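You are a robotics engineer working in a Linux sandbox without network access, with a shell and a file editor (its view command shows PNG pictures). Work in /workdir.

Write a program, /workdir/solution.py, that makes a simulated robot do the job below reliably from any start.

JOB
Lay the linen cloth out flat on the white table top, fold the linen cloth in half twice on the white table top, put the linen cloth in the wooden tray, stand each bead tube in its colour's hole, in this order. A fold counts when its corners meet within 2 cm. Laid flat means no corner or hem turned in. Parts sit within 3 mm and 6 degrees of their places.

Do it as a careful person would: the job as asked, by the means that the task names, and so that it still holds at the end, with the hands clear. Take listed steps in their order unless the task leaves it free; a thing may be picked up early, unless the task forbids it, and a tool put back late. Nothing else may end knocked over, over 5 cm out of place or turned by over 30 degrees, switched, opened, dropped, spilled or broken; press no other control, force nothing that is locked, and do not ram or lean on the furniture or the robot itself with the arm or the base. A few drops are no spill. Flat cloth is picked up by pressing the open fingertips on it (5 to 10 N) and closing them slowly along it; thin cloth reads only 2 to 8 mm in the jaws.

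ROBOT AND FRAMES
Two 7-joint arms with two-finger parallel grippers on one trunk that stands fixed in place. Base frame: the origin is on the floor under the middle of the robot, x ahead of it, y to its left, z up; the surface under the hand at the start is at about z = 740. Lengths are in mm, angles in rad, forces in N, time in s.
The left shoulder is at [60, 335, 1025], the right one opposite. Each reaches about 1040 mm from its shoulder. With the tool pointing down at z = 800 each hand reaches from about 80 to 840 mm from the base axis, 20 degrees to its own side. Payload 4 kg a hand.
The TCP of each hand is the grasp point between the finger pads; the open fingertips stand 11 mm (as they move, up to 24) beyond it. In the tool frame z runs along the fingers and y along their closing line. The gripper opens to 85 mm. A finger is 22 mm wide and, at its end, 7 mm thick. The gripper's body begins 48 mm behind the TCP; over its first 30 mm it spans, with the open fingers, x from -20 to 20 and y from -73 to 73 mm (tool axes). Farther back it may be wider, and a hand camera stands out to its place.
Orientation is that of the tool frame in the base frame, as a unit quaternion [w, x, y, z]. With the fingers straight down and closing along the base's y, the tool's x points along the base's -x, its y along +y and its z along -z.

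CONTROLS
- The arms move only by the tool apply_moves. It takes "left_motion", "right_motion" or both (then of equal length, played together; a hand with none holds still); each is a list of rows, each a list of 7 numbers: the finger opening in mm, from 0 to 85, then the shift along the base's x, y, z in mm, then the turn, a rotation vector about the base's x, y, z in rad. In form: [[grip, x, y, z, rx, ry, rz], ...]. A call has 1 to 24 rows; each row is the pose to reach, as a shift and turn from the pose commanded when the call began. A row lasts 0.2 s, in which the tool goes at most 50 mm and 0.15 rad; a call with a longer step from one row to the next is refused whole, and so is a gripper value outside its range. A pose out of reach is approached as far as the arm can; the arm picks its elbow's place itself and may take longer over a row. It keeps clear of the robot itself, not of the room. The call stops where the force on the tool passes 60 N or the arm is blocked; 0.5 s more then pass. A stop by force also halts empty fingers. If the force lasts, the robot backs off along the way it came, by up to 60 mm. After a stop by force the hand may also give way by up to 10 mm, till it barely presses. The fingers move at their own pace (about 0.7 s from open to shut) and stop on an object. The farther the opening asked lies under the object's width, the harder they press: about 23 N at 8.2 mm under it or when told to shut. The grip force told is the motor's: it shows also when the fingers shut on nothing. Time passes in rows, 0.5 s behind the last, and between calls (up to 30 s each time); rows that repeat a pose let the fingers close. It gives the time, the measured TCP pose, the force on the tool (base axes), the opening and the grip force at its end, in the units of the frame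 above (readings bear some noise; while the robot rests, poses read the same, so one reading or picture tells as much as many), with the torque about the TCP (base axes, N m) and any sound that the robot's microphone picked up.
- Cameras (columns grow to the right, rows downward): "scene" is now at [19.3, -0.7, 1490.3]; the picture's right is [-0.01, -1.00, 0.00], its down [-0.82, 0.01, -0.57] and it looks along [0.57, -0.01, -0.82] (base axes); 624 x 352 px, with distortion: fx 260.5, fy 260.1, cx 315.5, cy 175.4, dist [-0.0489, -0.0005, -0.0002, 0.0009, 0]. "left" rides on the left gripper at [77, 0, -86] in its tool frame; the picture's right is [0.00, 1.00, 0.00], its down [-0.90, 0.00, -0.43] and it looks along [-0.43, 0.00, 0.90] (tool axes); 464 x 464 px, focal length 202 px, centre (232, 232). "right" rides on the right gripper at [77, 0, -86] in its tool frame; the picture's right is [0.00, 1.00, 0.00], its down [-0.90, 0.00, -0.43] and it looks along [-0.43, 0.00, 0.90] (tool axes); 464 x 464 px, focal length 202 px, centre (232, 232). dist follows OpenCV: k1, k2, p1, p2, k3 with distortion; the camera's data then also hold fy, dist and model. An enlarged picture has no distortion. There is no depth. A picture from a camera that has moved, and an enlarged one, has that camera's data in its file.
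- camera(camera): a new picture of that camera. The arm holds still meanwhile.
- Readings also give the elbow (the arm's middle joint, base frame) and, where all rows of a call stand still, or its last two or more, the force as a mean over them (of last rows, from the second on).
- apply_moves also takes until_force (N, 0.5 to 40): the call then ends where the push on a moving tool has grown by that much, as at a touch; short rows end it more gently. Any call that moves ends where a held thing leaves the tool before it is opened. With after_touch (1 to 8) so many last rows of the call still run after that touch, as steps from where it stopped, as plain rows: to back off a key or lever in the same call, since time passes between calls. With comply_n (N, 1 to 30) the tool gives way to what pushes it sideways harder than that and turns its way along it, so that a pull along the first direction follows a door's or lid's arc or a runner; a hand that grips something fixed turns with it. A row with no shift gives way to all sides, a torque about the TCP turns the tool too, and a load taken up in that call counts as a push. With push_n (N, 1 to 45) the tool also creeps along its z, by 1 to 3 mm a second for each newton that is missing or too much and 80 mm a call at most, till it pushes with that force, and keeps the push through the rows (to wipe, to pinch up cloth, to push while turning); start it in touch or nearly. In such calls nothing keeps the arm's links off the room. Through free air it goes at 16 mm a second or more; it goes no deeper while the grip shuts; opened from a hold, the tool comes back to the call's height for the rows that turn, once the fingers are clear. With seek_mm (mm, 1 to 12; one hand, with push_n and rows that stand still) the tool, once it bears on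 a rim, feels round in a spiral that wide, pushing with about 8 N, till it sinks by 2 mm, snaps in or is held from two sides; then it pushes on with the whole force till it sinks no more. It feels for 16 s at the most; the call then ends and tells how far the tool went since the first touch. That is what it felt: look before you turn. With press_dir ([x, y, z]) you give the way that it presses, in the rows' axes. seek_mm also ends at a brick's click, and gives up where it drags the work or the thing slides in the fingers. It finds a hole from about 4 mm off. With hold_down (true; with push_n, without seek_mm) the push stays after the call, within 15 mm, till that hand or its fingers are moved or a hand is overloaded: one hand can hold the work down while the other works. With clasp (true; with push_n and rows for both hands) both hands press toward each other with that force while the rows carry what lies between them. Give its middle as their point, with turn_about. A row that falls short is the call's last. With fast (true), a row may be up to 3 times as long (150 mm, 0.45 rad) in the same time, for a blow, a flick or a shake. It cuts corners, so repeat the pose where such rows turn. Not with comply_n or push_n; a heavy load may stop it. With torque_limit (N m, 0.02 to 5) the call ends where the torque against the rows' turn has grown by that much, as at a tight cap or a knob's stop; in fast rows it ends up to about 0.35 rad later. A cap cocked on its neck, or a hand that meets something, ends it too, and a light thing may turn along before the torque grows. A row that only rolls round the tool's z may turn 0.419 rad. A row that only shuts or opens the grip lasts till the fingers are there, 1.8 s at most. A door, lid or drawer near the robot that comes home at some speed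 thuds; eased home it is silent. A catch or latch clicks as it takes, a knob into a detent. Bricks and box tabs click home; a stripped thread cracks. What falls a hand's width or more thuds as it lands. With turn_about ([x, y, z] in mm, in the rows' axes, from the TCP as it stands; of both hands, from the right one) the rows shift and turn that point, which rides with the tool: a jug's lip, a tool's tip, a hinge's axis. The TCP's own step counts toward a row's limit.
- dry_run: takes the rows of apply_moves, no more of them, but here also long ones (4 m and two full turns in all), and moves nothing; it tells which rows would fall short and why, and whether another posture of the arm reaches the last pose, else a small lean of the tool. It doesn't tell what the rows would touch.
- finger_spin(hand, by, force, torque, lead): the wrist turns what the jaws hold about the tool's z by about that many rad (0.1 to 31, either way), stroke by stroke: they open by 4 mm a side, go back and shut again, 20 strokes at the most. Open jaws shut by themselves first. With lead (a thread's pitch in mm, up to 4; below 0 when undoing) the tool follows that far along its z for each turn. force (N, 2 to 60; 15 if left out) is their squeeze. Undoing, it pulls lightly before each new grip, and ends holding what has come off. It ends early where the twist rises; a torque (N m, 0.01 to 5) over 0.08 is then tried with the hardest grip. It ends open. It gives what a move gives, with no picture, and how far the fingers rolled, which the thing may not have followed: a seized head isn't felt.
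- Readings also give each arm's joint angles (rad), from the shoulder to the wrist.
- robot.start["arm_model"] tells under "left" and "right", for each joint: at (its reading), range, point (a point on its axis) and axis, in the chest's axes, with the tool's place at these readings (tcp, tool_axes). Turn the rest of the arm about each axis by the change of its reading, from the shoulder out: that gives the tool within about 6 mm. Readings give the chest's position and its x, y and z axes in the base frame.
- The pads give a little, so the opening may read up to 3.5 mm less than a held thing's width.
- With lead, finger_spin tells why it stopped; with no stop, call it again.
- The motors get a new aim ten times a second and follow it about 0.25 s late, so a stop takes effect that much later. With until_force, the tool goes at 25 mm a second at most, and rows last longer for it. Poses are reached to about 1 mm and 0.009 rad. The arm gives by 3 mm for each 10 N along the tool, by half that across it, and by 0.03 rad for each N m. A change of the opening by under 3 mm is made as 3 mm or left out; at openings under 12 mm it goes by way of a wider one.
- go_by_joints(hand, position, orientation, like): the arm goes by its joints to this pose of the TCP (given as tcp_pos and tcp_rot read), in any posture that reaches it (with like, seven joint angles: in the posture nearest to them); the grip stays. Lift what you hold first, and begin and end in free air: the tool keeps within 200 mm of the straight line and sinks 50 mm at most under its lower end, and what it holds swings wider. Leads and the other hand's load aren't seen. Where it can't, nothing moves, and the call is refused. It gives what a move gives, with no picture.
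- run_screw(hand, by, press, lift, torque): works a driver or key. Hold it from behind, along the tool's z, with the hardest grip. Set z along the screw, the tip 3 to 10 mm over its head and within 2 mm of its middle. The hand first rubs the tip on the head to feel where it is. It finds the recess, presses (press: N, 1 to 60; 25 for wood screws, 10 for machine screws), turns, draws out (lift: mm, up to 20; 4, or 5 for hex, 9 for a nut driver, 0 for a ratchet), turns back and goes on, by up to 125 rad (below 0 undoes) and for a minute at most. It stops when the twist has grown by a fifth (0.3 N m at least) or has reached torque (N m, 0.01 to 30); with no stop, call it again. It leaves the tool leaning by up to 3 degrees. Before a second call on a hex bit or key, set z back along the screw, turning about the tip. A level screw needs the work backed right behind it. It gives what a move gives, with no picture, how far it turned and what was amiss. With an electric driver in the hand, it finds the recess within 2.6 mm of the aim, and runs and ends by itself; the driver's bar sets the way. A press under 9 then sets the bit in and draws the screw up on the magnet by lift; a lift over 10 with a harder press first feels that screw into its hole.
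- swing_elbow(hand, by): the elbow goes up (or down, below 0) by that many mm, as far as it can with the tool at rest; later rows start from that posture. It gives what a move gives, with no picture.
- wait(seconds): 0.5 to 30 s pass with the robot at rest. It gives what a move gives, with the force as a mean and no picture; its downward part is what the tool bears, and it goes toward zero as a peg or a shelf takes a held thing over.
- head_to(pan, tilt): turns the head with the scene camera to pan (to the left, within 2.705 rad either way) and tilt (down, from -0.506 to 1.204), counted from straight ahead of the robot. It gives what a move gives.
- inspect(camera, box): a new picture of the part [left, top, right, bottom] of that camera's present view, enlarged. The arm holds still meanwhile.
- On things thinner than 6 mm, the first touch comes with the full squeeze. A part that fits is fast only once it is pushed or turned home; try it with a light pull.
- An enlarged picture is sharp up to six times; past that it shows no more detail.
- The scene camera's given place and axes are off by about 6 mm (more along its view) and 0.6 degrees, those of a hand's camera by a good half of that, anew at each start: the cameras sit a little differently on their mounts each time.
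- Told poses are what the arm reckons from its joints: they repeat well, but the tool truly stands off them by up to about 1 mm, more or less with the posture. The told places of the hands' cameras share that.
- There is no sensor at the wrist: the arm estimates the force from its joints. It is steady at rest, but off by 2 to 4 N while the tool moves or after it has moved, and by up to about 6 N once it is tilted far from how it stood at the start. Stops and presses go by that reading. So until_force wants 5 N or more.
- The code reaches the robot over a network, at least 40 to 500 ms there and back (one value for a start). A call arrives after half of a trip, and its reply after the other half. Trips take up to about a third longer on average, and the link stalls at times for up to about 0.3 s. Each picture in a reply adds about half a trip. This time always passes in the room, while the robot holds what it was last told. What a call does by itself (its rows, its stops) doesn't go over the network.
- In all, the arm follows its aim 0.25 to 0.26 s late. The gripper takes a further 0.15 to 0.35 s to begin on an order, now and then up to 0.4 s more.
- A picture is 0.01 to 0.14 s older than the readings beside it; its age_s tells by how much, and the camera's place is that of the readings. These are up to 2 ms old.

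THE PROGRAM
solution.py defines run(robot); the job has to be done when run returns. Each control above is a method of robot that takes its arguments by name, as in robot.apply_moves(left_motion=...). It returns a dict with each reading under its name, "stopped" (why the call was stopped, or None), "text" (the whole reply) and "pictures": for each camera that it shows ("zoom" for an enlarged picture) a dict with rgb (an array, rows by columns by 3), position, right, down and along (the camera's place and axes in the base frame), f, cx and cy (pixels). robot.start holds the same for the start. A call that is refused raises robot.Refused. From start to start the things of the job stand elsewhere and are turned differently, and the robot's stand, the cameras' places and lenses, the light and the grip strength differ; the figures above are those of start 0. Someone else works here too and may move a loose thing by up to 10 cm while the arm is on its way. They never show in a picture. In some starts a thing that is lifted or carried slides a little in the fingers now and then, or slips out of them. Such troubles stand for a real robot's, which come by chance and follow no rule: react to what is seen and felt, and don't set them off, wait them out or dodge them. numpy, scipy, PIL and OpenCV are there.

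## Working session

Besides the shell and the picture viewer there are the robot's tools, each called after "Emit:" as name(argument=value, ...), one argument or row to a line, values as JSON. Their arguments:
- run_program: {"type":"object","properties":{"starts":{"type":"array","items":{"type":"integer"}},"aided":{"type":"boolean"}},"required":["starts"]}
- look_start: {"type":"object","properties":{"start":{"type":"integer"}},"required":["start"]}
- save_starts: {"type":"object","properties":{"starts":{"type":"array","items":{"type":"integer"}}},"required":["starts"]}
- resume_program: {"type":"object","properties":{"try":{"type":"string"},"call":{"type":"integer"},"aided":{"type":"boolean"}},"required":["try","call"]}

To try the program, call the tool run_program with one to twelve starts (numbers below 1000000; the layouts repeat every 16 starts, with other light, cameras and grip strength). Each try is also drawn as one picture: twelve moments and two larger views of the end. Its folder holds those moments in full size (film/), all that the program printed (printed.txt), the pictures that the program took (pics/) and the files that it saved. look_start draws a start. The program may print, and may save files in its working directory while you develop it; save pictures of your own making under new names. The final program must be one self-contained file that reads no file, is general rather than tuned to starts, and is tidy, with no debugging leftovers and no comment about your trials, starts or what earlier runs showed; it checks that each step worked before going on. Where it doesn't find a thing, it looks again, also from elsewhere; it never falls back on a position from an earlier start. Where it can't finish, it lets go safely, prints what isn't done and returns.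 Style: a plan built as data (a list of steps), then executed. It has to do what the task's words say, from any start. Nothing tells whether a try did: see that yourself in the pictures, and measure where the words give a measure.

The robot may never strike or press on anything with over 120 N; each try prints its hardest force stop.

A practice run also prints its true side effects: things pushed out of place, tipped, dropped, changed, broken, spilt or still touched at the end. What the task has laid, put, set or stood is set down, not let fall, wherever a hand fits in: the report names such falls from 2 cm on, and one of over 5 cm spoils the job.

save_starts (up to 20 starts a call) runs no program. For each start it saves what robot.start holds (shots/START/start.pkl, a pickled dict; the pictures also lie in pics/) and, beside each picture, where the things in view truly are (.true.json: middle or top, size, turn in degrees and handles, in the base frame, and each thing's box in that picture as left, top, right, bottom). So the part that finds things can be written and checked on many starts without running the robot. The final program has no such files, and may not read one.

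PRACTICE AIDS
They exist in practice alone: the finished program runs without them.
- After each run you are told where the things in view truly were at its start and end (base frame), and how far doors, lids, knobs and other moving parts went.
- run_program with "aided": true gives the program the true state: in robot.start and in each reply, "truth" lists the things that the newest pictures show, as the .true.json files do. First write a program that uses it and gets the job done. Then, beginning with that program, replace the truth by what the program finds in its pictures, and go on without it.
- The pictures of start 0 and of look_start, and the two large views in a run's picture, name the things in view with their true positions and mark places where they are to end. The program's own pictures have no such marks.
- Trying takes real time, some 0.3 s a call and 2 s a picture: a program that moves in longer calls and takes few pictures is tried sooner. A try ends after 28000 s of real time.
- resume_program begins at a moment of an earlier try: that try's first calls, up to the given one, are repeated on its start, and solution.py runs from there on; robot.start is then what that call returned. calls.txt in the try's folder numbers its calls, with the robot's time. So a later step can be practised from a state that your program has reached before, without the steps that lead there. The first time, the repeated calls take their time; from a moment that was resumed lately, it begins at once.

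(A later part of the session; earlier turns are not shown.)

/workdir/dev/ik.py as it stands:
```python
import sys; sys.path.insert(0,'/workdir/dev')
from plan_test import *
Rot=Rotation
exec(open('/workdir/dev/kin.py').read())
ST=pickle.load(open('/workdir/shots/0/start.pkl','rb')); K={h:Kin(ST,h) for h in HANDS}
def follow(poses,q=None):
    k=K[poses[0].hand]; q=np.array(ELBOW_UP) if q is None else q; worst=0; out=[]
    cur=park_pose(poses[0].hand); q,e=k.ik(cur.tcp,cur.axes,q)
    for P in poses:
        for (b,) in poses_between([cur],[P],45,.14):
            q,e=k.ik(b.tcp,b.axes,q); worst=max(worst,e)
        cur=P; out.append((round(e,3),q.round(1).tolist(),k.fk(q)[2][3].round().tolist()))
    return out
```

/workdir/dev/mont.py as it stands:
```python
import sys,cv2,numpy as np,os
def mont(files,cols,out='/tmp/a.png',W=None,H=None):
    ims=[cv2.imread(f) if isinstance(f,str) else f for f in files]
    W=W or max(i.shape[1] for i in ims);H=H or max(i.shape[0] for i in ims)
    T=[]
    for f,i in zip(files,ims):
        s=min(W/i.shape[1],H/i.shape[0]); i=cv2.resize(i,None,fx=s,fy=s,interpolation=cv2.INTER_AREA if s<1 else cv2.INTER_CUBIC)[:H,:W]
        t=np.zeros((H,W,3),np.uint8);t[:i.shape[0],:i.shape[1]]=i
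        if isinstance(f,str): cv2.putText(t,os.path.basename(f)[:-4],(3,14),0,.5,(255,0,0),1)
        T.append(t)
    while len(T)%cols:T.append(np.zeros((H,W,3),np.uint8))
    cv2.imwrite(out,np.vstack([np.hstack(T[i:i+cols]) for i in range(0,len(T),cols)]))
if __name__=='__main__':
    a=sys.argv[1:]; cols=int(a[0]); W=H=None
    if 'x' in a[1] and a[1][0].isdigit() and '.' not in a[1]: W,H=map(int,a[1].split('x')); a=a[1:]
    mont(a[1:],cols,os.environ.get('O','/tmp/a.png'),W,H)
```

```bash
cd /workdir; for s in 83 86 94 92 84 89 95; do echo == $s; grep -E 'STOPPED|SHORT|Could|before pat|frame|aloft|in tray|STEP (fold|put)' runs/074_start$s/log.txt | cut -c1-170; done
```

```text
== 83
[95 228s] STEP fold the cloth in half
[110 268s]   frame [281.6 134.9 280.7 139.1] fill 0.99 split 0 {'21': 4, '30': 12}
[110 268s] STEP fold the cloth in half again
[110 268s]   frame [281.6 134.9 280.7 139.1] fill 0.99 split 0 {'21': 4, '30': 12}
[118 292s]   frame [267.  135.2 262.1 137.9] fill 0.98 split 0 {'21': 4, '30': 12}
[133 329s]   before pat {'10': 11, '20': 10, '21': 5, '30': 4, '31': 13, '32': 12}
[143 356s]   frame [137.5 142.2 145.2 142. ] fill 0.96 split 0 {'10': 11, '20': 12, '21': 2, '30': 4, '31': 14, '32': 14}
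[143 356s] STEP put the cloth in the tray
[143 356s]   frame [137.5 142.2 145.2 142. ] fill 0.96 split 0 {'10': 11, '20': 12, '21': 2, '30': 4, '31': 14, '32': 14}
[151 381s]   frame [129.7 141.  140.6 139.8] fill 0.97 split 0 {'10': 18, '20': 17, '21': 6, '30': 7, '31': 15, '32': 16}
[160 406s]   aloft {'10': 25, '20': 25, '21': 2, '30': 18, '31': 21, '32': 23} [-0.2  0.8]
[169 438s]   in tray -3.885224687036569 0.9780942773964286 [-3.9  3.5] {'10': 17, '20': 19, '21': 12, '30': 10, '31': 10, '32': 17} 779.0
== 86
[94 226s] STEP fold the cloth in half
[109 268s]   frame [277.1 138.4 281.8 139.3] fill 0.98 split 0 {'10': 5, '32': 5}
[109 268s] STEP fold the cloth in half again
[109 268s]   frame [277.1 138.4 281.8 139.3] fill 0.98 split 0 {'10': 5, '32': 5}
[117 292s]   frame [265.3 138.1 257.3 139.2] fill 0.97 split 0 {'10': 4, '32': 17}
[132 328s]   before pat {'10': 4, '20': 15, '21': 15, '30': 16, '31': 15, '32': 4}
[142 354s]   frame [142.6 137.5 142.9 141.8] fill 0.97 split 0 {'10': 4, '20': 14, '21': 14, '30': 16, '31': 15, '32': 4}
[142 354s] STEP put the cloth in the tray
[142 354s]   frame [142.6 137.5 142.9 141.8] fill 0.97 split 0 {'10': 4, '20': 14, '21': 14, '30': 16, '31': 15, '32': 4}
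[150 381s]   frame [134.7 137.3 134.7 141. ] fill 0.96 split 0 {'10': 18, '20': 18, '21': 30, '30': 17, '31': 27, '32': 6}
[159 407s]   aloft {'10': 17, '20': 13, '21': 24, '30': 18, '31': 28, '32': 5} [-0.3 -0.2]
[167 427s]   in tray -1.5802215027807023 1.0230020798104518 [-8.4  8. ] {'10': 7, '20': 5, '21': 7, '30': 10, '31': 12, '32': 6} 763.0
== 94
[93 232s] STEP fold the cloth in half
[108 274s]   frame [278.1 135.1 281.5 138.5] fill 0.99 split 0 {'21': 4, '30': 4}
[108 274s] STEP fold the cloth in half again
[108 274s]   frame [278.1 135.1 281.5 138.5] fill 0.99 split 0 {'21': 4, '30': 4}
[116 300s]   frame [263.9 136.  260.7 138.2] fill 0.99 split 0 {'21': 13, '30': 3}
[131 338s]   before pat {'10': 25, '20': 13, '21': 27, '30': 2, '31': 26, '32': 12}
[141 367s]   frame [142.6 139.5 144.8 140.4] fill 0.96 split 0 {'10': 20, '20': 12, '21': 21, '30': 2, '31': 20, '32': 10}
[141 367s] STEP put the cloth in the tray
[141 367s]   frame [142.6 139.5 144.8 140.4] fill 0.96 split 0 {'10': 20, '20': 12, '21': 21, '30': 2, '31': 20, '32': 10}
[149 395s]   frame [140.4 138.9 141.3 139.8] fill 0.95 split 0 {'10': 27, '20': 18, '21': 22, '30': 2, '31': 26, '32': 15}
[158 423s]   aloft {'10': 15, '20': 16, '21': 12, '30': 6, '31': 12, '32': 10} [-0.4  0.4]
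[166 444s]   in tray 8.340234499726748 0.9831546951907889 [-1.   0.7] {'10': 16, '20': 14, '21': 18, '30': 4, '31': 17, '32': 11} 774.0
== 92
[91 198s] STEP fold the cloth in half
[106 237s]   frame [278.  138.7 280.4 139. ] fill 0.98 split 0 {'21': 4, '30': 3}
[106 237s] STEP fold the cloth in half again
[106 237s]   frame [278.  138.7 280.4 139. ] fill 0.98 split 0 {'21': 4, '30': 3}
[114 260s]   frame [264.1 138.3 259.9 138.1] fill 0.98 split 0 {'21': 4, '30': 7}
[129 294s]   before pat {'10': 9, '20': 5, '21': 4, '30': 9, '31': 17, '32': 13}
[140 330s]   frame [139.9 143.6 144.5 144.7] fill 0.99 split 0 {'10': 22, '20': 20, '21': 4, '30': 2, '31': 22, '32': 19}
[140 330s] STEP put the cloth in the tray
[150 348s]   frame [139.9 143.6 144.5 144.7] fill 0.99 split 0 {'10': 22, '20': 20, '21': 4, '30': 2, '31': 22, '32': 19}
[158 372s]   frame [132.8 144.2 135.  145.3] fill 0.97 split 0 {'10': 21, '20': 20, '21': 6, '30': 5, '31': 20, '32': 19}
[166 395s]   aloft {'21': 1, '30': 2} [-0.1 -0.1]
[174 414s]   in tray -10.703855020502019 1.0809616406542124 [5.9 7.8] {'10': 49, '30': 3, '31': 47} 784.0
== 84
[282 660s] STEP fold the cloth in half
[297 701s]   frame [283.3 137.9 282.8 134.7] fill 0.99 split 0 {'10': 10, '32': 9}
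[297 701s] STEP fold the cloth in half again
[297 701s]   frame [283.3 137.9 282.8 134.7] fill 0.99 split 0 {'10': 10, '32': 9}
[305 726s]   frame [276.  137.2 262.5 139. ] fill 0.97 split 0 {'10': 11, '32': 9}
[320 760s]   before pat {'10': 12, '20': 10, '21': 11, '30': 15, '31': 16, '32': 10}
[330 786s]   frame [138.6 138.9 143.4 141.2] fill 0.98 split 0 {'10': 11, '20': 11, '21': 10, '30': 14, '31': 12, '32': 6}
[330 786s] STEP put the cloth in the tray
[330 786s]   frame [138.6 138.9 143.4 141.2] fill 0.98 split 0 {'10': 11, '20': 11, '21': 10, '30': 14, '31': 12, '32': 6}
[338 812s]   frame [134.9 137.9 135.5 141. ] fill 0.96 split 0 {'10': 12, '20': 15, '21': 14, '30': 24, '31': 23, '32': 14}
[347 837s]   aloft {'10': 12, '20': 12, '21': 1, '30': 87, '31': 78, '32': 78} [-0.1  0.4]
[355 856s]   in tray -7.02932166385385 0.9517603079109687 [2.9 6.2] {'10': 8, '20': 9, '21': 5, '30': 56, '31': 57, '32': 59} 783.0
== 89
[39 108s] STOPPED stopped in row 1 (left hand): the arm was blocked; the commanded pose is now the measured one
[261 733s] STEP fold the cloth in half
[276 779s]   frame [281.5 135.2 282.3 135.2] fill 0.98 split 0 {'10': 5, '32': 15}
[276 779s] STEP fold the cloth in half again
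[276 779s]   frame [281.5 135.2 282.3 135.2] fill 0.98 split 0 {'10': 5, '32': 15}
[284 806s]   frame [277.3 134.3 280.4 136.5] fill 0.97 split 0 {'10': 5, '32': 30}
[299 848s]   before pat {'10': 5, '20': 14, '21': 14, '30': 6, '31': 5, '32': 11}
[309 879s]   frame [143.3 136.1 143.  139.8] fill 0.98 split 0 {'10': 4, '20': 16, '21': 15, '30': 6, '31': 7, '32': 11}
[309 879s] STEP put the cloth in the tray
[309 879s]   frame [143.3 136.1 143.  139.8] fill 0.98 split 0 {'10': 4, '20': 16, '21': 15, '30': 6, '31': 7, '32': 11}
== 95
[112 286s] STEP fold the cloth in half
[127 330s]   frame [279.2 136.2 277.8 136.1] fill 0.99 split 0 {'21': 1, '30': 2}
[127 330s] STEP fold the cloth in half again
[127 330s]   frame [279.2 136.2 277.8 136.1] fill 0.99 split 0 {'21': 1, '30': 2}
[135 356s]   frame [262.7 136.1 256.3 137.1] fill 0.98 split 0 {'21': 10, '30': 2}
[150 395s]   before pat {'10': 17, '20': 13, '21': 4, '30': 4, '31': 18, '32': 15}
[160 424s]   frame [147.8 140.8 142.6 137.5] fill 0.97 split 0 {'10': 17, '20': 14, '21': 3, '30': 4, '31': 18, '32': 16}
[160 424s] STEP put the cloth in the tray
[160 424s]   frame [147.8 140.8 142.6 137.5] fill 0.97 split 0 {'10': 17, '20': 14, '21': 3, '30': 4, '31': 18, '32': 16}
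[169 453s]   frame [135.9 141.9 139.8 137.8] fill 0.97 split 0 {'10': 23, '20': 21, '21': 4, '30': 11, '31': 22, '32': 20}
[177 479s]   aloft {'21': 5} [-0.4  0.2]
[185 499s]   in tray -47.409435148420584 1.213328251845164 [16.5 21.8] {'21': 6, '30': 8} 792.0
[185 499s] Could not put the cloth in the tray: the cloth does not lie in the tray.
[306 835s] STEP fold the cloth in half
[321 881s]   frame [282.1 138.1 281.8 137. ] fill 0.98 split 0 {'10': 12, '32': 6}
[321 881s] STEP fold the cloth in half again
[321 881s]   frame [282.1 138.1 281.8 137. ] fill 0.98 split 0 {'10': 12, '32': 6}
```

```bash
cd /workdir; cat /tmp/t42.py; cat dev/hook.py | head -120; ls runs/074_start80 | head -30; python3 /tmp/t40.py; sed -n '/^\[7[0-9] /p;/^\[8[0-9] /p' runs/074_start80/log.txt | cut -c1-250
```

```text
import sys,glob,pickle,numpy as np
np.set_printoptions(precision=2,suppress=True,linewidth=200)
for f in sys.argv[1:]:
    r=pickle.load(open(f,'rb'))['read']
    print(f[5:],*[(h[0],np.round(r[h+'_tcp_pos']).tolist(),np.round(r[h+'_elbow']).tolist(),np.round(r[h+'_joint angles'],1).tolist()) for h in('left','right')])

# ======== development hooks
import pickle, sys, traceback
np.set_printoptions(precision=1, suppress=True, linewidth=200, legacy='1.25')
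_LOG = open('log.txt', 'w'); _say = print
class Cap(BaseException): pass
class DEV: cap = 1000; n = 0; calls = 0; truth = {}; arms = None; raw = []
def print(*a):
    _LOG.write('[%d %.0fs] ' % (DEV.calls, DEV.arms.reading['clock'] if DEV.arms else 0) + ' '.join(str(x) for x in a) + '\n'); _LOG.flush()
def _note(o):
    if 'truth' in o:
        DEV.raw = o['truth']
        for t in o['truth']: DEV.truth[t['name'] + ('' if 'centre' in t else ' top')] = t
_call = Arms.call
def _dev_call(self, control, **kw):
    if DEV.arms is None: _note(self.robot.start)
    DEV.arms = self; DEV.calls += 1
    if self.reading['clock'] > DEV.cap: print('CAP'); raise Cap()
    o = _call(self, control, **kw); _note(o)
    if o.get('stopped') and 'until_force' not in kw: print('STOPPED', o['stopped'])
    if control == 'apply_moves' and 'short' in o['text']: print('SHORT', [l for l in o['text'].split('\n') if 'short' in l])
    if control in ('camera', 'inspect'):
        p = o['pictures']['zoom' if control == 'inspect' else kw['camera']]; q = dict(p); DEV.n += 1
        q['rgb'] = cv2.imencode('.png', p['rgb'][..., ::-1])[1]; q['truth'] = DEV.raw; q['camera'] = kw['camera']; q['mount'] = self.mounts[kw['camera']]
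        q['read'] = {k: v for k, v in self.reading.items() if k not in ('pictures', 'truth', 'text', 'arm_model')}
        f = sys._getframe(1)
        while f.f_code.co_name in ('view', 'close_view', 'search', '<lambda>', 'find', '<listcomp>'): f = f.f_back
        pickle.dump(q, open('d%03d_%s.pkl' % (DEV.calls, f.f_code.co_name), 'wb'))
    return o
Arms.call = _dev_call
def true_corners(): return np.array(DEV.truth['linen cloth']['own_corners'])
def attempt(f, *a):
    try: return f(*a)
    except Trouble as e: print('TROUBLE', f.__name__, a[1:], e)
    except Exception: print(traceback.format_exc())
def report(bench, cloth, holds=None, what=None):
    C = true_corners(); T = bench.table
    if not holds:
        print('STATE', 'area', round(cloth.area / CLOTH_SIDE ** 2, 2), 'open', DEV.truth['linen cloth']['lies_open'], (cloth.flaw() or 'FLAT') if cloth.area > .8 * CLOTH_SIDE ** 2 else '', np.round(np.c_[T.place(C), C[:, 2] - 740]).astype(int).tolist())
    else:
        print('  ACT', {None: 'kite', 1: 'away', -1: 'toward'}[what], *['%s c%d@%d a%d l%.2f lean%.1f' % (h.pose.hand[0], np.linalg.norm(C[:, :2] - h.corner.point, axis=1).argmin(), np.linalg.norm(C[:, :2] - h.corner.point, axis=1).min(), h.corner.angle, h.corner.chance, norm(h.pose.lean)) for h in holds], 'L%d' % norm(holds[0].corner.point - holds[-1].corner.point))
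def look_away(b): b.arms.robot.head_to(pan=-2.6, tilt=-.4)
def variant():
    k=int(open('/tmp/count').read()); open('/tmp/count','w').write(str(k+1)); return k
def rel(b):
    C=true_corners(); return np.round(np.c_[b.table.place(C),C[:,2]-740]).astype(int).tolist()
def dists():
    C=true_corners(); return {'%d%d'%(i,j):int(round(norm(C[i]-C[j]))) for i in range(4) for j in range(i) if norm(C[i]-C[j])<90}
def tent(b,poses,seen):
    m=(poses[0].tip+poses[1].tip)[:2]/2; a=unit(poses[1].tip-poses[0].tip)[:2]; C=true_corners()[:,:2]-m
    print('  tent',[b.arms.gap(h) for h in HANDS],'seen',seen.tolist(),'true',C@left_of(a),C@a)
def quick(robot):
    b=Bench(robot); b.arms.view('scene'); t=DEV.truth['white table top top']; y=np.radians(t['yaw']); back=heading(y+np.pi/2)
    b.table=Table(np.array(t['top'][:2])+344.3*left_of(back)-316.7*back,back)
    top=np.array(DEV.truth['wooden tray top']['top'][:2]); c=DEV.truth['wooden tray']; mid=np.array(c['centre'][:2])
    u=max((heading(np.radians(c['yaw'])+k*np.pi/2) for k in range(4)),key=lambda u:u@(mid-top)); b.tray=Tray((top+mid-25*u)/2,u); b.to_fold=back
    k=min(MOUNTS,key=lambda k:norm(np.array(k)-b.arms.head['position'])); print('mount key',norm(np.array(k)-b.arms.head['position'])); b.arms.mounts.update({c:np.array(m) for c,m in MOUNTS[k].items()})
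    return b
def peek(b,p,hand='left',yaw=None,lean=.9,r=45):
    yaw=outward(hand,p) if yaw is None else yaw
    pose=Pose(hand,at_height(p,750),yaw,lean*heading(yaw)); pose=replace(pose,tip=pose.tip-pose.axes@[40,0,110])
    b.arms.travel(pose,opening=85,height=820); b.arms.close_view(hand,around(p,750,r))
def snap(b,p=None,r=190):
    b.arms.head=b.arms.head or b.arms.robot.camera(camera='scene')['pictures']['scene']
    b.arms.close_view('scene',around(b.table.point(145,130) if p is None else p,780,r))
    if max(abs(true_corners()[:,2]-740))<500: print('  ',[b.arms.gap(h) for h in HANDS],rel(b),*([b.table.place(b.arms.pose('right').tip),np.array(b.arms.reading['right_ft_force'])] if getattr(DEV,'slow',0) else []))
def verdict(b,tag):
    c=look_at_cloth(b,true_corners()[:,:2].mean(0)*.5+.5*np.array(DEV.truth['linen cloth']['centre'][:2]),150); C=true_corners()
    print('RESULT',tag,'MAX',round(max(norm(x-y) for x in C for y in C)),rel(b),'top',DEV.truth['linen cloth']['top_z']-740,'open',DEV.truth['linen cloth']['lies_open']); return c
_run=run
def run(robot):
    try: (globals().get('exp') or _run)(robot)
    except Cap: pass
    except Exception: print(traceback.format_exc())
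calls.txt
d003_find_the_table.pkl
d004_look_over.pkl
d006_sight_rings.pkl
d008_sight_rings.pkl
d010_sight_rings.pkl
d012_calibrate_head_camera.pkl
d014_look_over.pkl
d015_sight_rings.pkl
d016_look_over.pkl
d018_sight_rings.pkl
d020_sight_rings.pkl
d022_sight_rings.pkl
d024_measure_table.pkl
d026_look_over.pkl
d028_look_at_cloth.pkl
d031_corner_near.pkl
d032_corner_near.pkl
d043_look_over.pkl
d045_look_at_cloth.pkl
d055_look_over.pkl
d057_look_at_cloth.pkl
d063_skirts.pkl
d064_skirts.pkl
d070_look_over.pkl
d072_look_at_cloth.pkl
d078_look_over.pkl
d080_look_at_cloth.pkl
d087_look_over.pkl
d089_look_at_cloth.pkl
[[-3.05  3.05]
 [-2.2   2.2 ]
 [-3.05  3.05]
 [ 0.03  2.53]
 [-3.05  3.05]
 [-2.04  2.04]
 [-3.05  3.05]]
0 [723. 426.] l lean(b,r) 0.18 0.70 reach 673-703 err 0.001 q6 1.80 q4 0.80 gap 5.0 r lean(b,r) 0.18 -0.70 reach 569-637 err 0.001 q6 0.50 q4 1.50 gap -1.3
1 [360. 363.] l lean(b,r) 0.16 0.69 reach 245-262 err 0.000 q6 0.70 q4 2.50 gap 5.2 r lean(b,r) 0.18 -0.70 reach 361-385 err 0.001 q6 0.60 q4 2.20 gap -1.3
2 [723. 497.] l lean(b,r) 0.24 0.62 reach 666-697 err 0.000 q6 1.80 q4 0.90 gap 4.4 r lean(b,r) 0.18 -0.70 reach 629-698 err 0.001 q6 0.70 q4 1.20 gap -1.3
3 [410. 313.] l lean(b,r) 0.18 0.70 reach 279-289 err 0.001 q6 0.60 q4 2.40 gap 5.0 r lean(b,r) 0.18 -0.70 reach 371-389 err 0.001 q6 0.50 q4 2.10 gap -1.3
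4 [360. 363.] l lean(b,r) 0.16 0.69 reach 245-262 err 0.000 q6 0.70 q4 2.50 gap 5.2 r lean(b,r) 0.18 -0.70 reach 361-385 err 0.001 q6 0.60 q4 2.20 gap -1.3
5 [723. 426.] l lean(b,r) 0.18 0.70 reach 673-703 err 0.001 q6 1.80 q4 0.80 gap 5.0 r lean(b,r) 0.18 -0.70 reach 569-637 err 0.001 q6 0.50 q4 1.50 gap -1.3
6 [410. 363.] l lean(b,r) 0.18 0.70 reach 287-303 err 0.001 q6 0.70 q4 2.40 gap 5.0 r lean(b,r) 0.18 -0.70 reach 398-418 err 0.001 q6 0.40 q4 2.10 gap -1.3
7 [360. 363.] l lean(b,r) 0.16 0.69 reach 245-262 err 0.000 q6 0.70 q4 2.50 gap 5.2 r lean(b,r) 0.18 -0.70 reach 361-385 err 0.001 q6 0.60 q4 2.20 gap -1.3
8 [410. 413.] l lean(b,r) 0.18 0.70 reach 305-325 err 0.000 q6 0.80 q4 2.30 gap 5.0 r lean(b,r) 0.18 -0.70 reach 430-455 err 0.001 q6 0.40 q4 1.90 gap -1.3
9 [460. 363.] l lean(b,r) 0.18 0.70 reach 336-349 err 0.000 q6 0.70 q4 2.20 gap 5.0 r lean(b,r) 0.18 -0.70 reach 437-456 err 0.001 q6 0.30 q4 1.90 gap -1.3
10 [360. 363.] l lean(b,r) 0.16 0.69 reach 245-262 err 0.000 q6 0.70 q4 2.50 gap 5.2 r lean(b,r) 0.18 -0.70 reach 361-385 err 0.001 q6 0.60 q4 2.20 gap -1.3
11 [360. 313.] l lean(b,r) 0.09 0.65 reach 254-263 err 0.001 q6 0.60 q4 2.50 gap 4.1 r lean(b,r) 0.18 -0.70 reach 331-351 err 0.001 q6 0.60 q4 2.30 gap -1.3
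12 [360. 263.] l lean(b,r) 0.06 0.62 reach 265-268 err 0.000 q6 0.50 q4 2.50 gap 3.0 r lean(b,r) 0.18 -0.70 reach 301-322 err 0.001 q6 0.70 q4 2.40 gap -1.3
13 [723. 497.] l lean(b,r) 0.24 0.62 reach 666-697 err 0.000 q6 1.80 q4 0.90 gap 4.4 r lean(b,r) 0.18 -0.70 reach 629-698 err 0.001 q6 0.70 q4 1.20 gap -1.3
14 [360. 263.] l lean(b,r) 0.06 0.62 reach 265-268 err 0.000 q6 0.50 q4 2.50 gap 3.0 r lean(b,r) 0.18 -0.70 reach 301-322 err 0.001 q6 0.70 q4 2.40 gap -1.3
15 [410. 413.] l lean(b,r) 0.18 0.70 reach 305-325 err 0.000 q6 0.80 q4 2.30 gap 5.0 r lean(b,r) 0.18 -0.70 reach 430-455 err 0.001 q6 0.40 q4 1.90 gap -1.3
[72 188s] STATE area 0.5 open 0.5  [[35, 41, 2], [307, 47, 13], [315, 52, 6], [40, 44, 1]]
[72 188s]   frame [281.9 139.1 285.  136.1] fill 0.98 split 0 {'21': 12, '30': 6}
[72 188s] STEP fold the cloth in half again
[72 188s]   frame [281.9 139.1 285.  136.1] fill 0.98 split 0 {'21': 12, '30': 6}
[72 188s]   end [[31.0, 177.0], [36.0, 41.0], [318.0, 46.0], [316.0, 185.0]] [[35, 41, 2], [307, 47, 13], [315, 52, 6], [40, 44, 1]]
[72 188s]   slide 1.55 [175.2 112. ] [165.  109.7]
[80 213s] STATE area 0.47 open 0.51  [[230, -24, -19], [234, 239, 13], [227, 248, 7], [226, -21, -17]]
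[80 213s]   frame [267.3 140.2 265.8 138.3] fill 0.97 split 0 {'21': 13, '30': 5}
[80 213s]   end [[92.0, -32.0], [230.0, -32.0], [236.0, 250.0], [96.0, 252.0]] [[230, -24, -19], [234, 239, 13], [227, 248, 7], [226, -21, -17]]
[82 224s] SHORT ['left hand out of reach, approached as far as the arm can: row 4 (row 4: joint 6 at its end (1 is at the shoulder); short by 19.0 mm and 0.035 rad)']
[82 224s] Could not fold the cloth in half again: the left hand fell short of its aim.
[85 236s] POSTURE right [0.501, 0.693, 1.503, 1.543, 2.449, -1.548, -2.14]
[86 256s] STEP fold the cloth in half again
[89 260s] STATE area 0.47 open 0.51  [[230, -24, -19], [234, 239, 13], [227, 248, 7], [226, -21, -17]]
[89 260s]   frame [267.5 140.4 266.1 138.2] fill 0.97 split 0 {'21': 13, '30': 5}
[89 260s]   end [[92.0, -23.0], [230.0, -26.0], [236.0, 250.0], [96.0, 253.0]] [[230, -24, -19], [234, 239, 13], [227, 248, 7], [226, -21, -17]]
[89 260s]   slide 0.02 [163.5 113.3] [165. 106.]
```

```bash
cd /workdir; for s in 92 95 84 83 86 94; do echo == $s; awk '/STEP put the cloth/{f=1} f{print} /in tray/{if(f)exit}' runs/074_start$s/log.txt | cut -c1-220; ls runs/074_start$s/*snap* | tail -6 | tr '\n' ' '; done; cat dev/view.py
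```

```text
== 92
[140 330s] STEP put the cloth in the tray
[143 336s] cap orange (array([-1.1, -0.1]), 12.06)
[150 348s]   frame [139.9 143.6 144.5 144.7] fill 0.99 split 0 {'10': 22, '20': 20, '21': 4, '30': 2, '31': 22, '32': 19}
[150 348s]   end [[227.0, 111.0], [230.0, 256.0], [90.0, 259.0], [83.0, 116.0]] [[227, 256, 1], [231, 234, 3], [228, 236, 3], [225, 255, 2]]
[150 348s]   slide -1.54 [157.6 185.3] [165.   39.1]
[158 372s] STATE area 0.25 open 0.26  [[239, -18, -19], [218, -21, -21], [220, -16, -23], [237, -19, -15]]
[158 372s]   frame [132.8 144.2 135.  145.3] fill 0.97 split 0 {'10': 21, '20': 20, '21': 6, '30': 5, '31': 20, '32': 19}
[158 372s]   end [[95.0, -39.0], [240.0, -30.0], [237.0, 110.0], [93.0, 106.0]] [[239, -18, -19], [218, -21, -21], [220, -16, -23], [237, -19, -15]]
[164 390s]    [2.8, 2.0] [[231, -24, 17], [223, -22, -26], [223, -18, -25], [232, -24, 19]]
[166 395s]   aloft {'21': 1, '30': 2} [-0.1 -0.1]
[168 399s]    [2.8, 2.0] [[524, 99, 38], [493, 122, 10], [427, 179, 5], [525, 100, 40]]
[174 414s] STATE area 0.27 open 0.26  [[543, 103, 6], [499, 124, 7], [428, 183, 5], [540, 102, 7]]
[174 414s]   in tray -10.703855020502019 1.0809616406542124 [5.9 7.8] {'10': 49, '30': 3, '31': 47} 784.0
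runs/074_start92/d121_snap.pkl runs/074_start92/d126_snap.pkl runs/074_start92/d129_snap.pkl runs/074_start92/d164_snap.pkl runs/074_start92/d168_snap.pkl == 95
[160 424s] STEP put the cloth in the tray
[160 424s]   frame [147.8 140.8 142.6 137.5] fill 0.97 split 0 {'10': 17, '20': 14, '21': 3, '30': 4, '31': 18, '32': 16}
[160 424s]   end [[237.0, 108.0], [233.0, 246.0], [86.0, 240.0], [95.0, 100.0]] [[228, 235, 6], [214, 244, 7], [217, 244, 6], [228, 233, 9]]
[160 424s]   slide -1.62 [162.8 173.6] [165.   40.6]
[169 453s] STATE area 0.24 open 0.25  [[227, -17, -21], [236, -14, 0], [237, -16, -2], [223, -24, -14]]
[169 453s]   frame [135.9 141.9 139.8 137.8] fill 0.97 split 0 {'10': 23, '20': 21, '21': 4, '30': 11, '31': 22, '32': 20}
[169 453s]   end [[102.0, -33.0], [239.0, -29.0], [232.0, 119.0], [91.0, 109.0]] [[227, -17, -21], [236, -14, 0], [237, -16, -2], [223, -24, -14]]
[175 473s]    [9.7, 2.1] [[227, -16, -26], [232, -16, 19], [230, -18, 15], [223, -11, -20]]
[177 479s]   aloft {'21': 5} [-0.4  0.2]
[179 484s]    [9.7, 2.1] [[374, 223, 8], [456, 169, 42], [453, 168, 39], [375, 215, 6]]
[185 499s] STATE area 0.3 open 0.29  [[372, 224, 10], [458, 159, 20], [461, 162, 16], [373, 217, 6]]
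[185 499s]   in tray -47.409435148420584 1.213328251845164 [16.5 21.8] {'21': 6, '30': 8} 792.0
runs/074_start95/d142_snap.pkl runs/074_start95/d147_snap.pkl runs/074_start95/d150_snap.pkl runs/074_start95/d175_snap.pkl runs/074_start95/d179_snap.pkl == 84
[330 786s] STEP put the cloth in the tray
[330 786s]   frame [138.6 138.9 143.4 141.2] fill 0.98 split 0 {'10': 11, '20': 11, '21': 10, '30': 14, '31': 12, '32': 6}
[330 786s]   end [[236.0, 100.0], [234.0, 241.0], [96.0, 239.0], [92.0, 101.0]] [[223, 238, 10], [231, 231, 12], [233, 238, 5], [233, 234, 1]]
[330 786s]   slide -1.57 [164.6 170.3] [165.   38.5]
[338 812s] STATE area 0.24 open 0.25  [[234, -20, -1], [227, -28, -6], [235, -23, -16], [229, -13, -23]]
[338 812s]   frame [134.9 137.9 135.5 141. ] fill 0.96 split 0 {'10': 12, '20': 15, '21': 14, '30': 24, '31': 23, '32': 14}
[338 812s]   end [[96.0, -35.0], [237.0, -30.0], [232.0, 108.0], [94.0, 108.0]] [[234, -20, -1], [227, -28, -6], [235, -23, -16], [229, -13, -23]]
[344 830s]    [2.7, 2.4] [[233, -21, 18], [228, -28, 11], [228, -29, 11], [216, -21, -5]]
[347 837s]   aloft {'10': 12, '20': 12, '21': 1, '30': 87, '31': 78, '32': 78} [-0.1  0.4]
[349 842s]    [2.7, 2.4] [[471, 250, 41], [464, 244, 33], [465, 243, 33], [461, 301, 5]]
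[355 856s] STATE area 0.24 open 0.22  [[484, 254, 12], [477, 250, 12], [478, 248, 8], [463, 305, 5]]
[355 856s]   in tray -7.02932166385385 0.9517603079109687 [2.9 6.2] {'10': 8, '20': 9, '21': 5, '30': 56, '31': 57, '32': 59} 783.0
runs/074_start84/d312_snap.pkl runs/074_start84/d317_snap.pkl runs/074_start84/d320_snap.pkl runs/074_start84/d344_snap.pkl runs/074_start84/d349_snap.pkl == 83
[143 356s] STEP put the cloth in the tray
[143 356s]   frame [137.5 142.2 145.2 142. ] fill 0.96 split 0 {'10': 11, '20': 12, '21': 2, '30': 4, '31': 14, '32': 14}
[143 356s]   end [[236.0, 108.0], [230.0, 250.0], [92.0, 252.0], [90.0, 109.0]] [[227, 238, 1], [225, 248, 5], [227, 249, 5], [230, 236, 1]]
[143 356s]   slide -1.58 [162.  179.6] [165.   38.8]
[151 381s] STATE area 0.24 open 0.25  [[223, -15, -22], [232, -24, -9], [236, -22, -13], [221, -21, -19]]
[151 381s]   frame [129.7 141.  140.6 139.8] fill 0.97 split 0 {'10': 18, '20': 17, '21': 6, '30': 7, '31': 15, '32': 16}
[151 381s]   end [[95.0, -36.0], [235.0, -29.0], [233.0, 109.0], [92.0, 109.0]] [[223, -15, -22], [232, -24, -9], [236, -22, -13], [221, -21, -19]]
[157 399s]    [2.4, 2.4] [[218, -11, 6], [230, -27, 20], [232, -27, 20], [217, -28, 3]]
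[160 406s]   aloft {'10': 25, '20': 25, '21': 2, '30': 18, '31': 21, '32': 23} [-0.2  0.8]
[162 411s]    [2.4, 2.4] [[485, 323, 28], [503, 313, 41], [504, 314, 42], [492, 307, 24]]
[165 419s] POSTURE left [-1.077, 0.81, -1.536, 1.489, -2.334, -1.6, 2.726]
[169 438s] STATE area 0.24 open 0.24  [[493, 327, 6], [508, 322, 11], [511, 333, 8], [500, 320, 6]]
[169 438s]   in tray -3.885224687036569 0.9780942773964286 [-3.9  3.5] {'10': 17, '20': 19, '21': 12, '30': 10, '31': 10, '32': 17} 779.0
runs/074_start83/d125_snap.pkl runs/074_start83/d130_snap.pkl runs/074_start83/d133_snap.pkl runs/074_start83/d157_snap.pkl runs/074_start83/d162_snap.pkl == 86
[142 354s] STEP put the cloth in the tray
[142 354s]   frame [142.6 137.5 142.9 141.8] fill 0.97 split 0 {'10': 4, '20': 14, '21': 14, '30': 16, '31': 15, '32': 4}
[142 354s]   end [[212.0, 100.0], [219.0, 242.0], [76.0, 244.0], [69.0, 107.0]] [[221, 235, 5], [220, 235, 1], [208, 240, 6], [207, 243, 3]]
[142 354s]   slide -1.52 [144.  173.3] [165.   39.4]
[150 381s] STATE area 0.24 open 0.25  [[231, -25, -17], [230, -10, -27], [234, -22, 0], [238, -18, -3]]
[150 381s]   frame [134.7 137.3 134.7 141. ] fill 0.96 split 0 {'10': 18, '20': 18, '21': 30, '30': 17, '31': 27, '32': 6}
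[150 381s]   end [[96.0, -34.0], [237.0, -30.0], [229.0, 113.0], [92.0, 108.0]] [[231, -25, -17], [230, -10, -27], [234, -22, 0], [238, -18, -3]]
[156 400s]    [3.6, 2.8] [[226, -34, 9], [216, -27, -3], [230, -24, 17], [232, -20, 19]]
[159 407s]   aloft {'10': 17, '20': 13, '21': 24, '30': 18, '31': 28, '32': 5} [-0.3 -0.2]
[161 412s]    [3.2, 2.8] [[531, 223, 32], [520, 229, 20], [535, 232, 40], [536, 236, 41]]
[167 427s] STATE area 0.26 open 0.25  [[545, 217, 8], [539, 220, 6], [545, 222, 10], [548, 227, 8]]
[167 427s]   in tray -1.5802215027807023 1.0230020798104518 [-8.4  8. ] {'10': 7, '20': 5, '21': 7, '30': 10, '31': 12, '32': 6} 763.0
runs/074_start86/d124_snap.pkl runs/074_start86/d129_snap.pkl runs/074_start86/d132_snap.pkl runs/074_start86/d156_snap.pkl runs/074_start86/d161_snap.pkl == 94
[141 367s] STEP put the cloth in the tray
[141 367s]   frame [142.6 139.5 144.8 140.4] fill 0.96 split 0 {'10': 20, '20': 12, '21': 21, '30': 2, '31': 20, '32': 10}
[141 367s]   end [[245.0, 116.0], [236.0, 256.0], [93.0, 250.0], [100.0, 110.0]] [[231, 246, 1], [221, 243, 18], [235, 255, 8], [232, 248, 2]]
[141 367s]   slide -1.63 [168.7 182.9] [165.   39.9]
[149 395s] STATE area 0.24 open 0.26  [[227, -17, -16], [222, -22, 10], [234, -30, -6], [228, -19, -15]]
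[149 395s]   frame [140.4 138.9 141.3 139.8] fill 0.95 split 0 {'10': 27, '20': 18, '21': 22, '30': 2, '31': 26, '32': 15}
[149 395s]   end [[95.0, -36.0], [235.0, -30.0], [233.0, 113.0], [94.0, 109.0]] [[227, -17, -16], [222, -22, 10], [234, -30, -6], [228, -19, -15]]
[155 415s]    [2.9, 2.9] [[216, -28, 4], [224, -22, 15], [226, -34, 16], [219, -31, 8]]
[158 423s]   aloft {'10': 15, '20': 16, '21': 12, '30': 6, '31': 12, '32': 10} [-0.4  0.4]
[160 428s]    [2.9, 2.9] [[465, 253, 26], [471, 260, 37], [475, 248, 38], [468, 251, 30]]
[166 444s] STATE area 0.25 open 0.24  [[480, 258, 6], [473, 257, 20], [490, 253, 14], [483, 256, 6]]
[166 444s]   in tray 8.340234499726748 0.9831546951907889 [-1.   0.7] {'10': 16, '20': 14, '21': 18, '30': 4, '31': 17, '32': 11} 774.0
runs/074_start94/d123_snap.pkl runs/074_start94/d128_snap.pkl runs/074_start94/d131_snap.pkl runs/074_start94/d155_snap.pkl runs/074_start94/d160_snap.pkl import pickle,glob,cv2,numpy as np,sys,os
sys.path.insert(0,'/workdir/dev')
from base import project
from mont import mont
def load(f):
    p=pickle.load(open(f,'rb')); p['bgr']=cv2.imdecode(p['rgb'],1); p['rgb']=p['bgr'][...,::-1].copy(); return p
def corners(p):
    c=[t for t in (p.get('truth') or []) if t['name']=='linen cloth']
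    return np.array(c[0]['own_corners']) if c else None
def marked(f,lab=None):
    p=load(f); im=p['bgr'].copy(); C=corners(p)
    if C is not None:
        for i,u in enumerate(project(p,C)):
            if np.abs(u).max()<5000:
                cv2.circle(im,(int(u[0]),int(u[1])),7,(0,255,0),1); cv2.putText(im,str(i),(int(u[0])+7,int(u[1])),0,.5,(0,200,0),1)
    cv2.putText(im,lab or (f.split('/')[-2][-7:]+' '+os.path.basename(f)[1:-4]),(3,16),0,.6,(255,80,0),2)
    return im
if __name__=='__main__':
    a=sys.argv[1:]; W,H=map(int,a[1].split('x'))
    mont([marked(f) for f in a[2:]],int(a[0]),os.environ.get('O','/tmp/a.png'),W,H)
```

```bash
cd /workdir; python3 dev/view.py 3 560x480 runs/074_start92/d158_*.pkl runs/074_start95/d169_*.pkl runs/074_start84/d338_*.pkl runs/074_start92/d164_snap.pkl runs/074_start95/d175_snap.pkl runs/074_start84/d344_snap.pkl; echo; for d in runs/073_start* runs/068_start* runs/07[012]_start*; do awk -v d=$d '/STEP put the cloth/{f=1} f&&/^\[[0-9]+ [0-9]+s\]    \[/{if(!n++)s=$0} f&&/aloft/{a=$0} /in tray/{if(f){print d, s, a; exit}}' $d/log.txt | cut -c1-230; done
```

```text
runs/073_start65 [147 388s]    [2.8, 2.8] [[223, -31, 24], [220, -26, 20], [219, -21, 18], [220, -22, 22]] [149 394s]   aloft {'10': 7, '20': 12, '21': 5, '30': 10, '31': 4, '32': 3} [-0.1  0.1]
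runs/073_start70 [149 367s]    [3.1, 2.7] [[221, -31, 13], [212, -28, 3], [225, -28, 20], [222, -31, 15]] [152 374s]   aloft {'10': 15, '20': 8, '21': 22, '30': 2, '31': 17, '32': 6} [-0.3 -0.4]
runs/073_start72 [201 498s]    [8.5, 2.8] [[225, -22, 14], [221, -14, 10], [232, -18, 24], [229, -22, 19]] [203 504s]   aloft {'10': 10, '20': 14, '21': 19, '30': 7, '31': 15, '32': 7} [ 0.1 -0. ]
runs/073_start73 [170 453s]    [9.6, 2.6] [[227, -2, -26], [227, -21, 11], [230, -11, 15], [221, -18, -31]] [172 459s]   aloft {'21': 11, '30': 79} None
runs/068_start49 [304 709s]    [11.2, 4.8] [[232, -14, 28], [226, -25, 18], [223, -22, 13], [222, -20, 11]] [306 714s]   aloft {'10': 16, '20': 19, '21': 7, '30': 21, '31': 10, '32': 3} [ 0.2 -0. ]
runs/068_start54 [162 427s]    [2.3, 3.0] [[229, -30, 17], [222, -12, 10], [229, -26, 20], [231, -29, 20]] [165 435s]   aloft {'10': 20, '20': 4, '21': 19, '30': 5, '31': 22, '32': 3} [-0.2  0.5]
runs/068_start58 [158 423s]    [8.1, 2.9] [[227, -20, 12], [234, -15, 20], [225, -32, 7], [214, -13, -4]] [161 431s]   aloft {'10': 12, '20': 11, '21': 23, '30': 22, '31': 32, '32': 23} [0.5 0.4]
runs/068_start59 [175 465s]    [3.3, 4.0] [[221, -17, 18], [219, -26, 14], [209, -27, 1], [208, -33, 0]] [178 473s]   aloft {'10': 12, '20': 25, '21': 16, '30': 29, '31': 19, '32': 6} [0.1 0.6]
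runs/068_start62 [160 451s]    [3.5, 3.1] [[228, -25, 19], [225, -25, 14], [226, -29, 18], [226, -34, 16]] [162 457s]   aloft {'10': 6, '20': 5, '21': 6, '30': 10, '31': 10, '32': 5} [-0.8  0.7]
```

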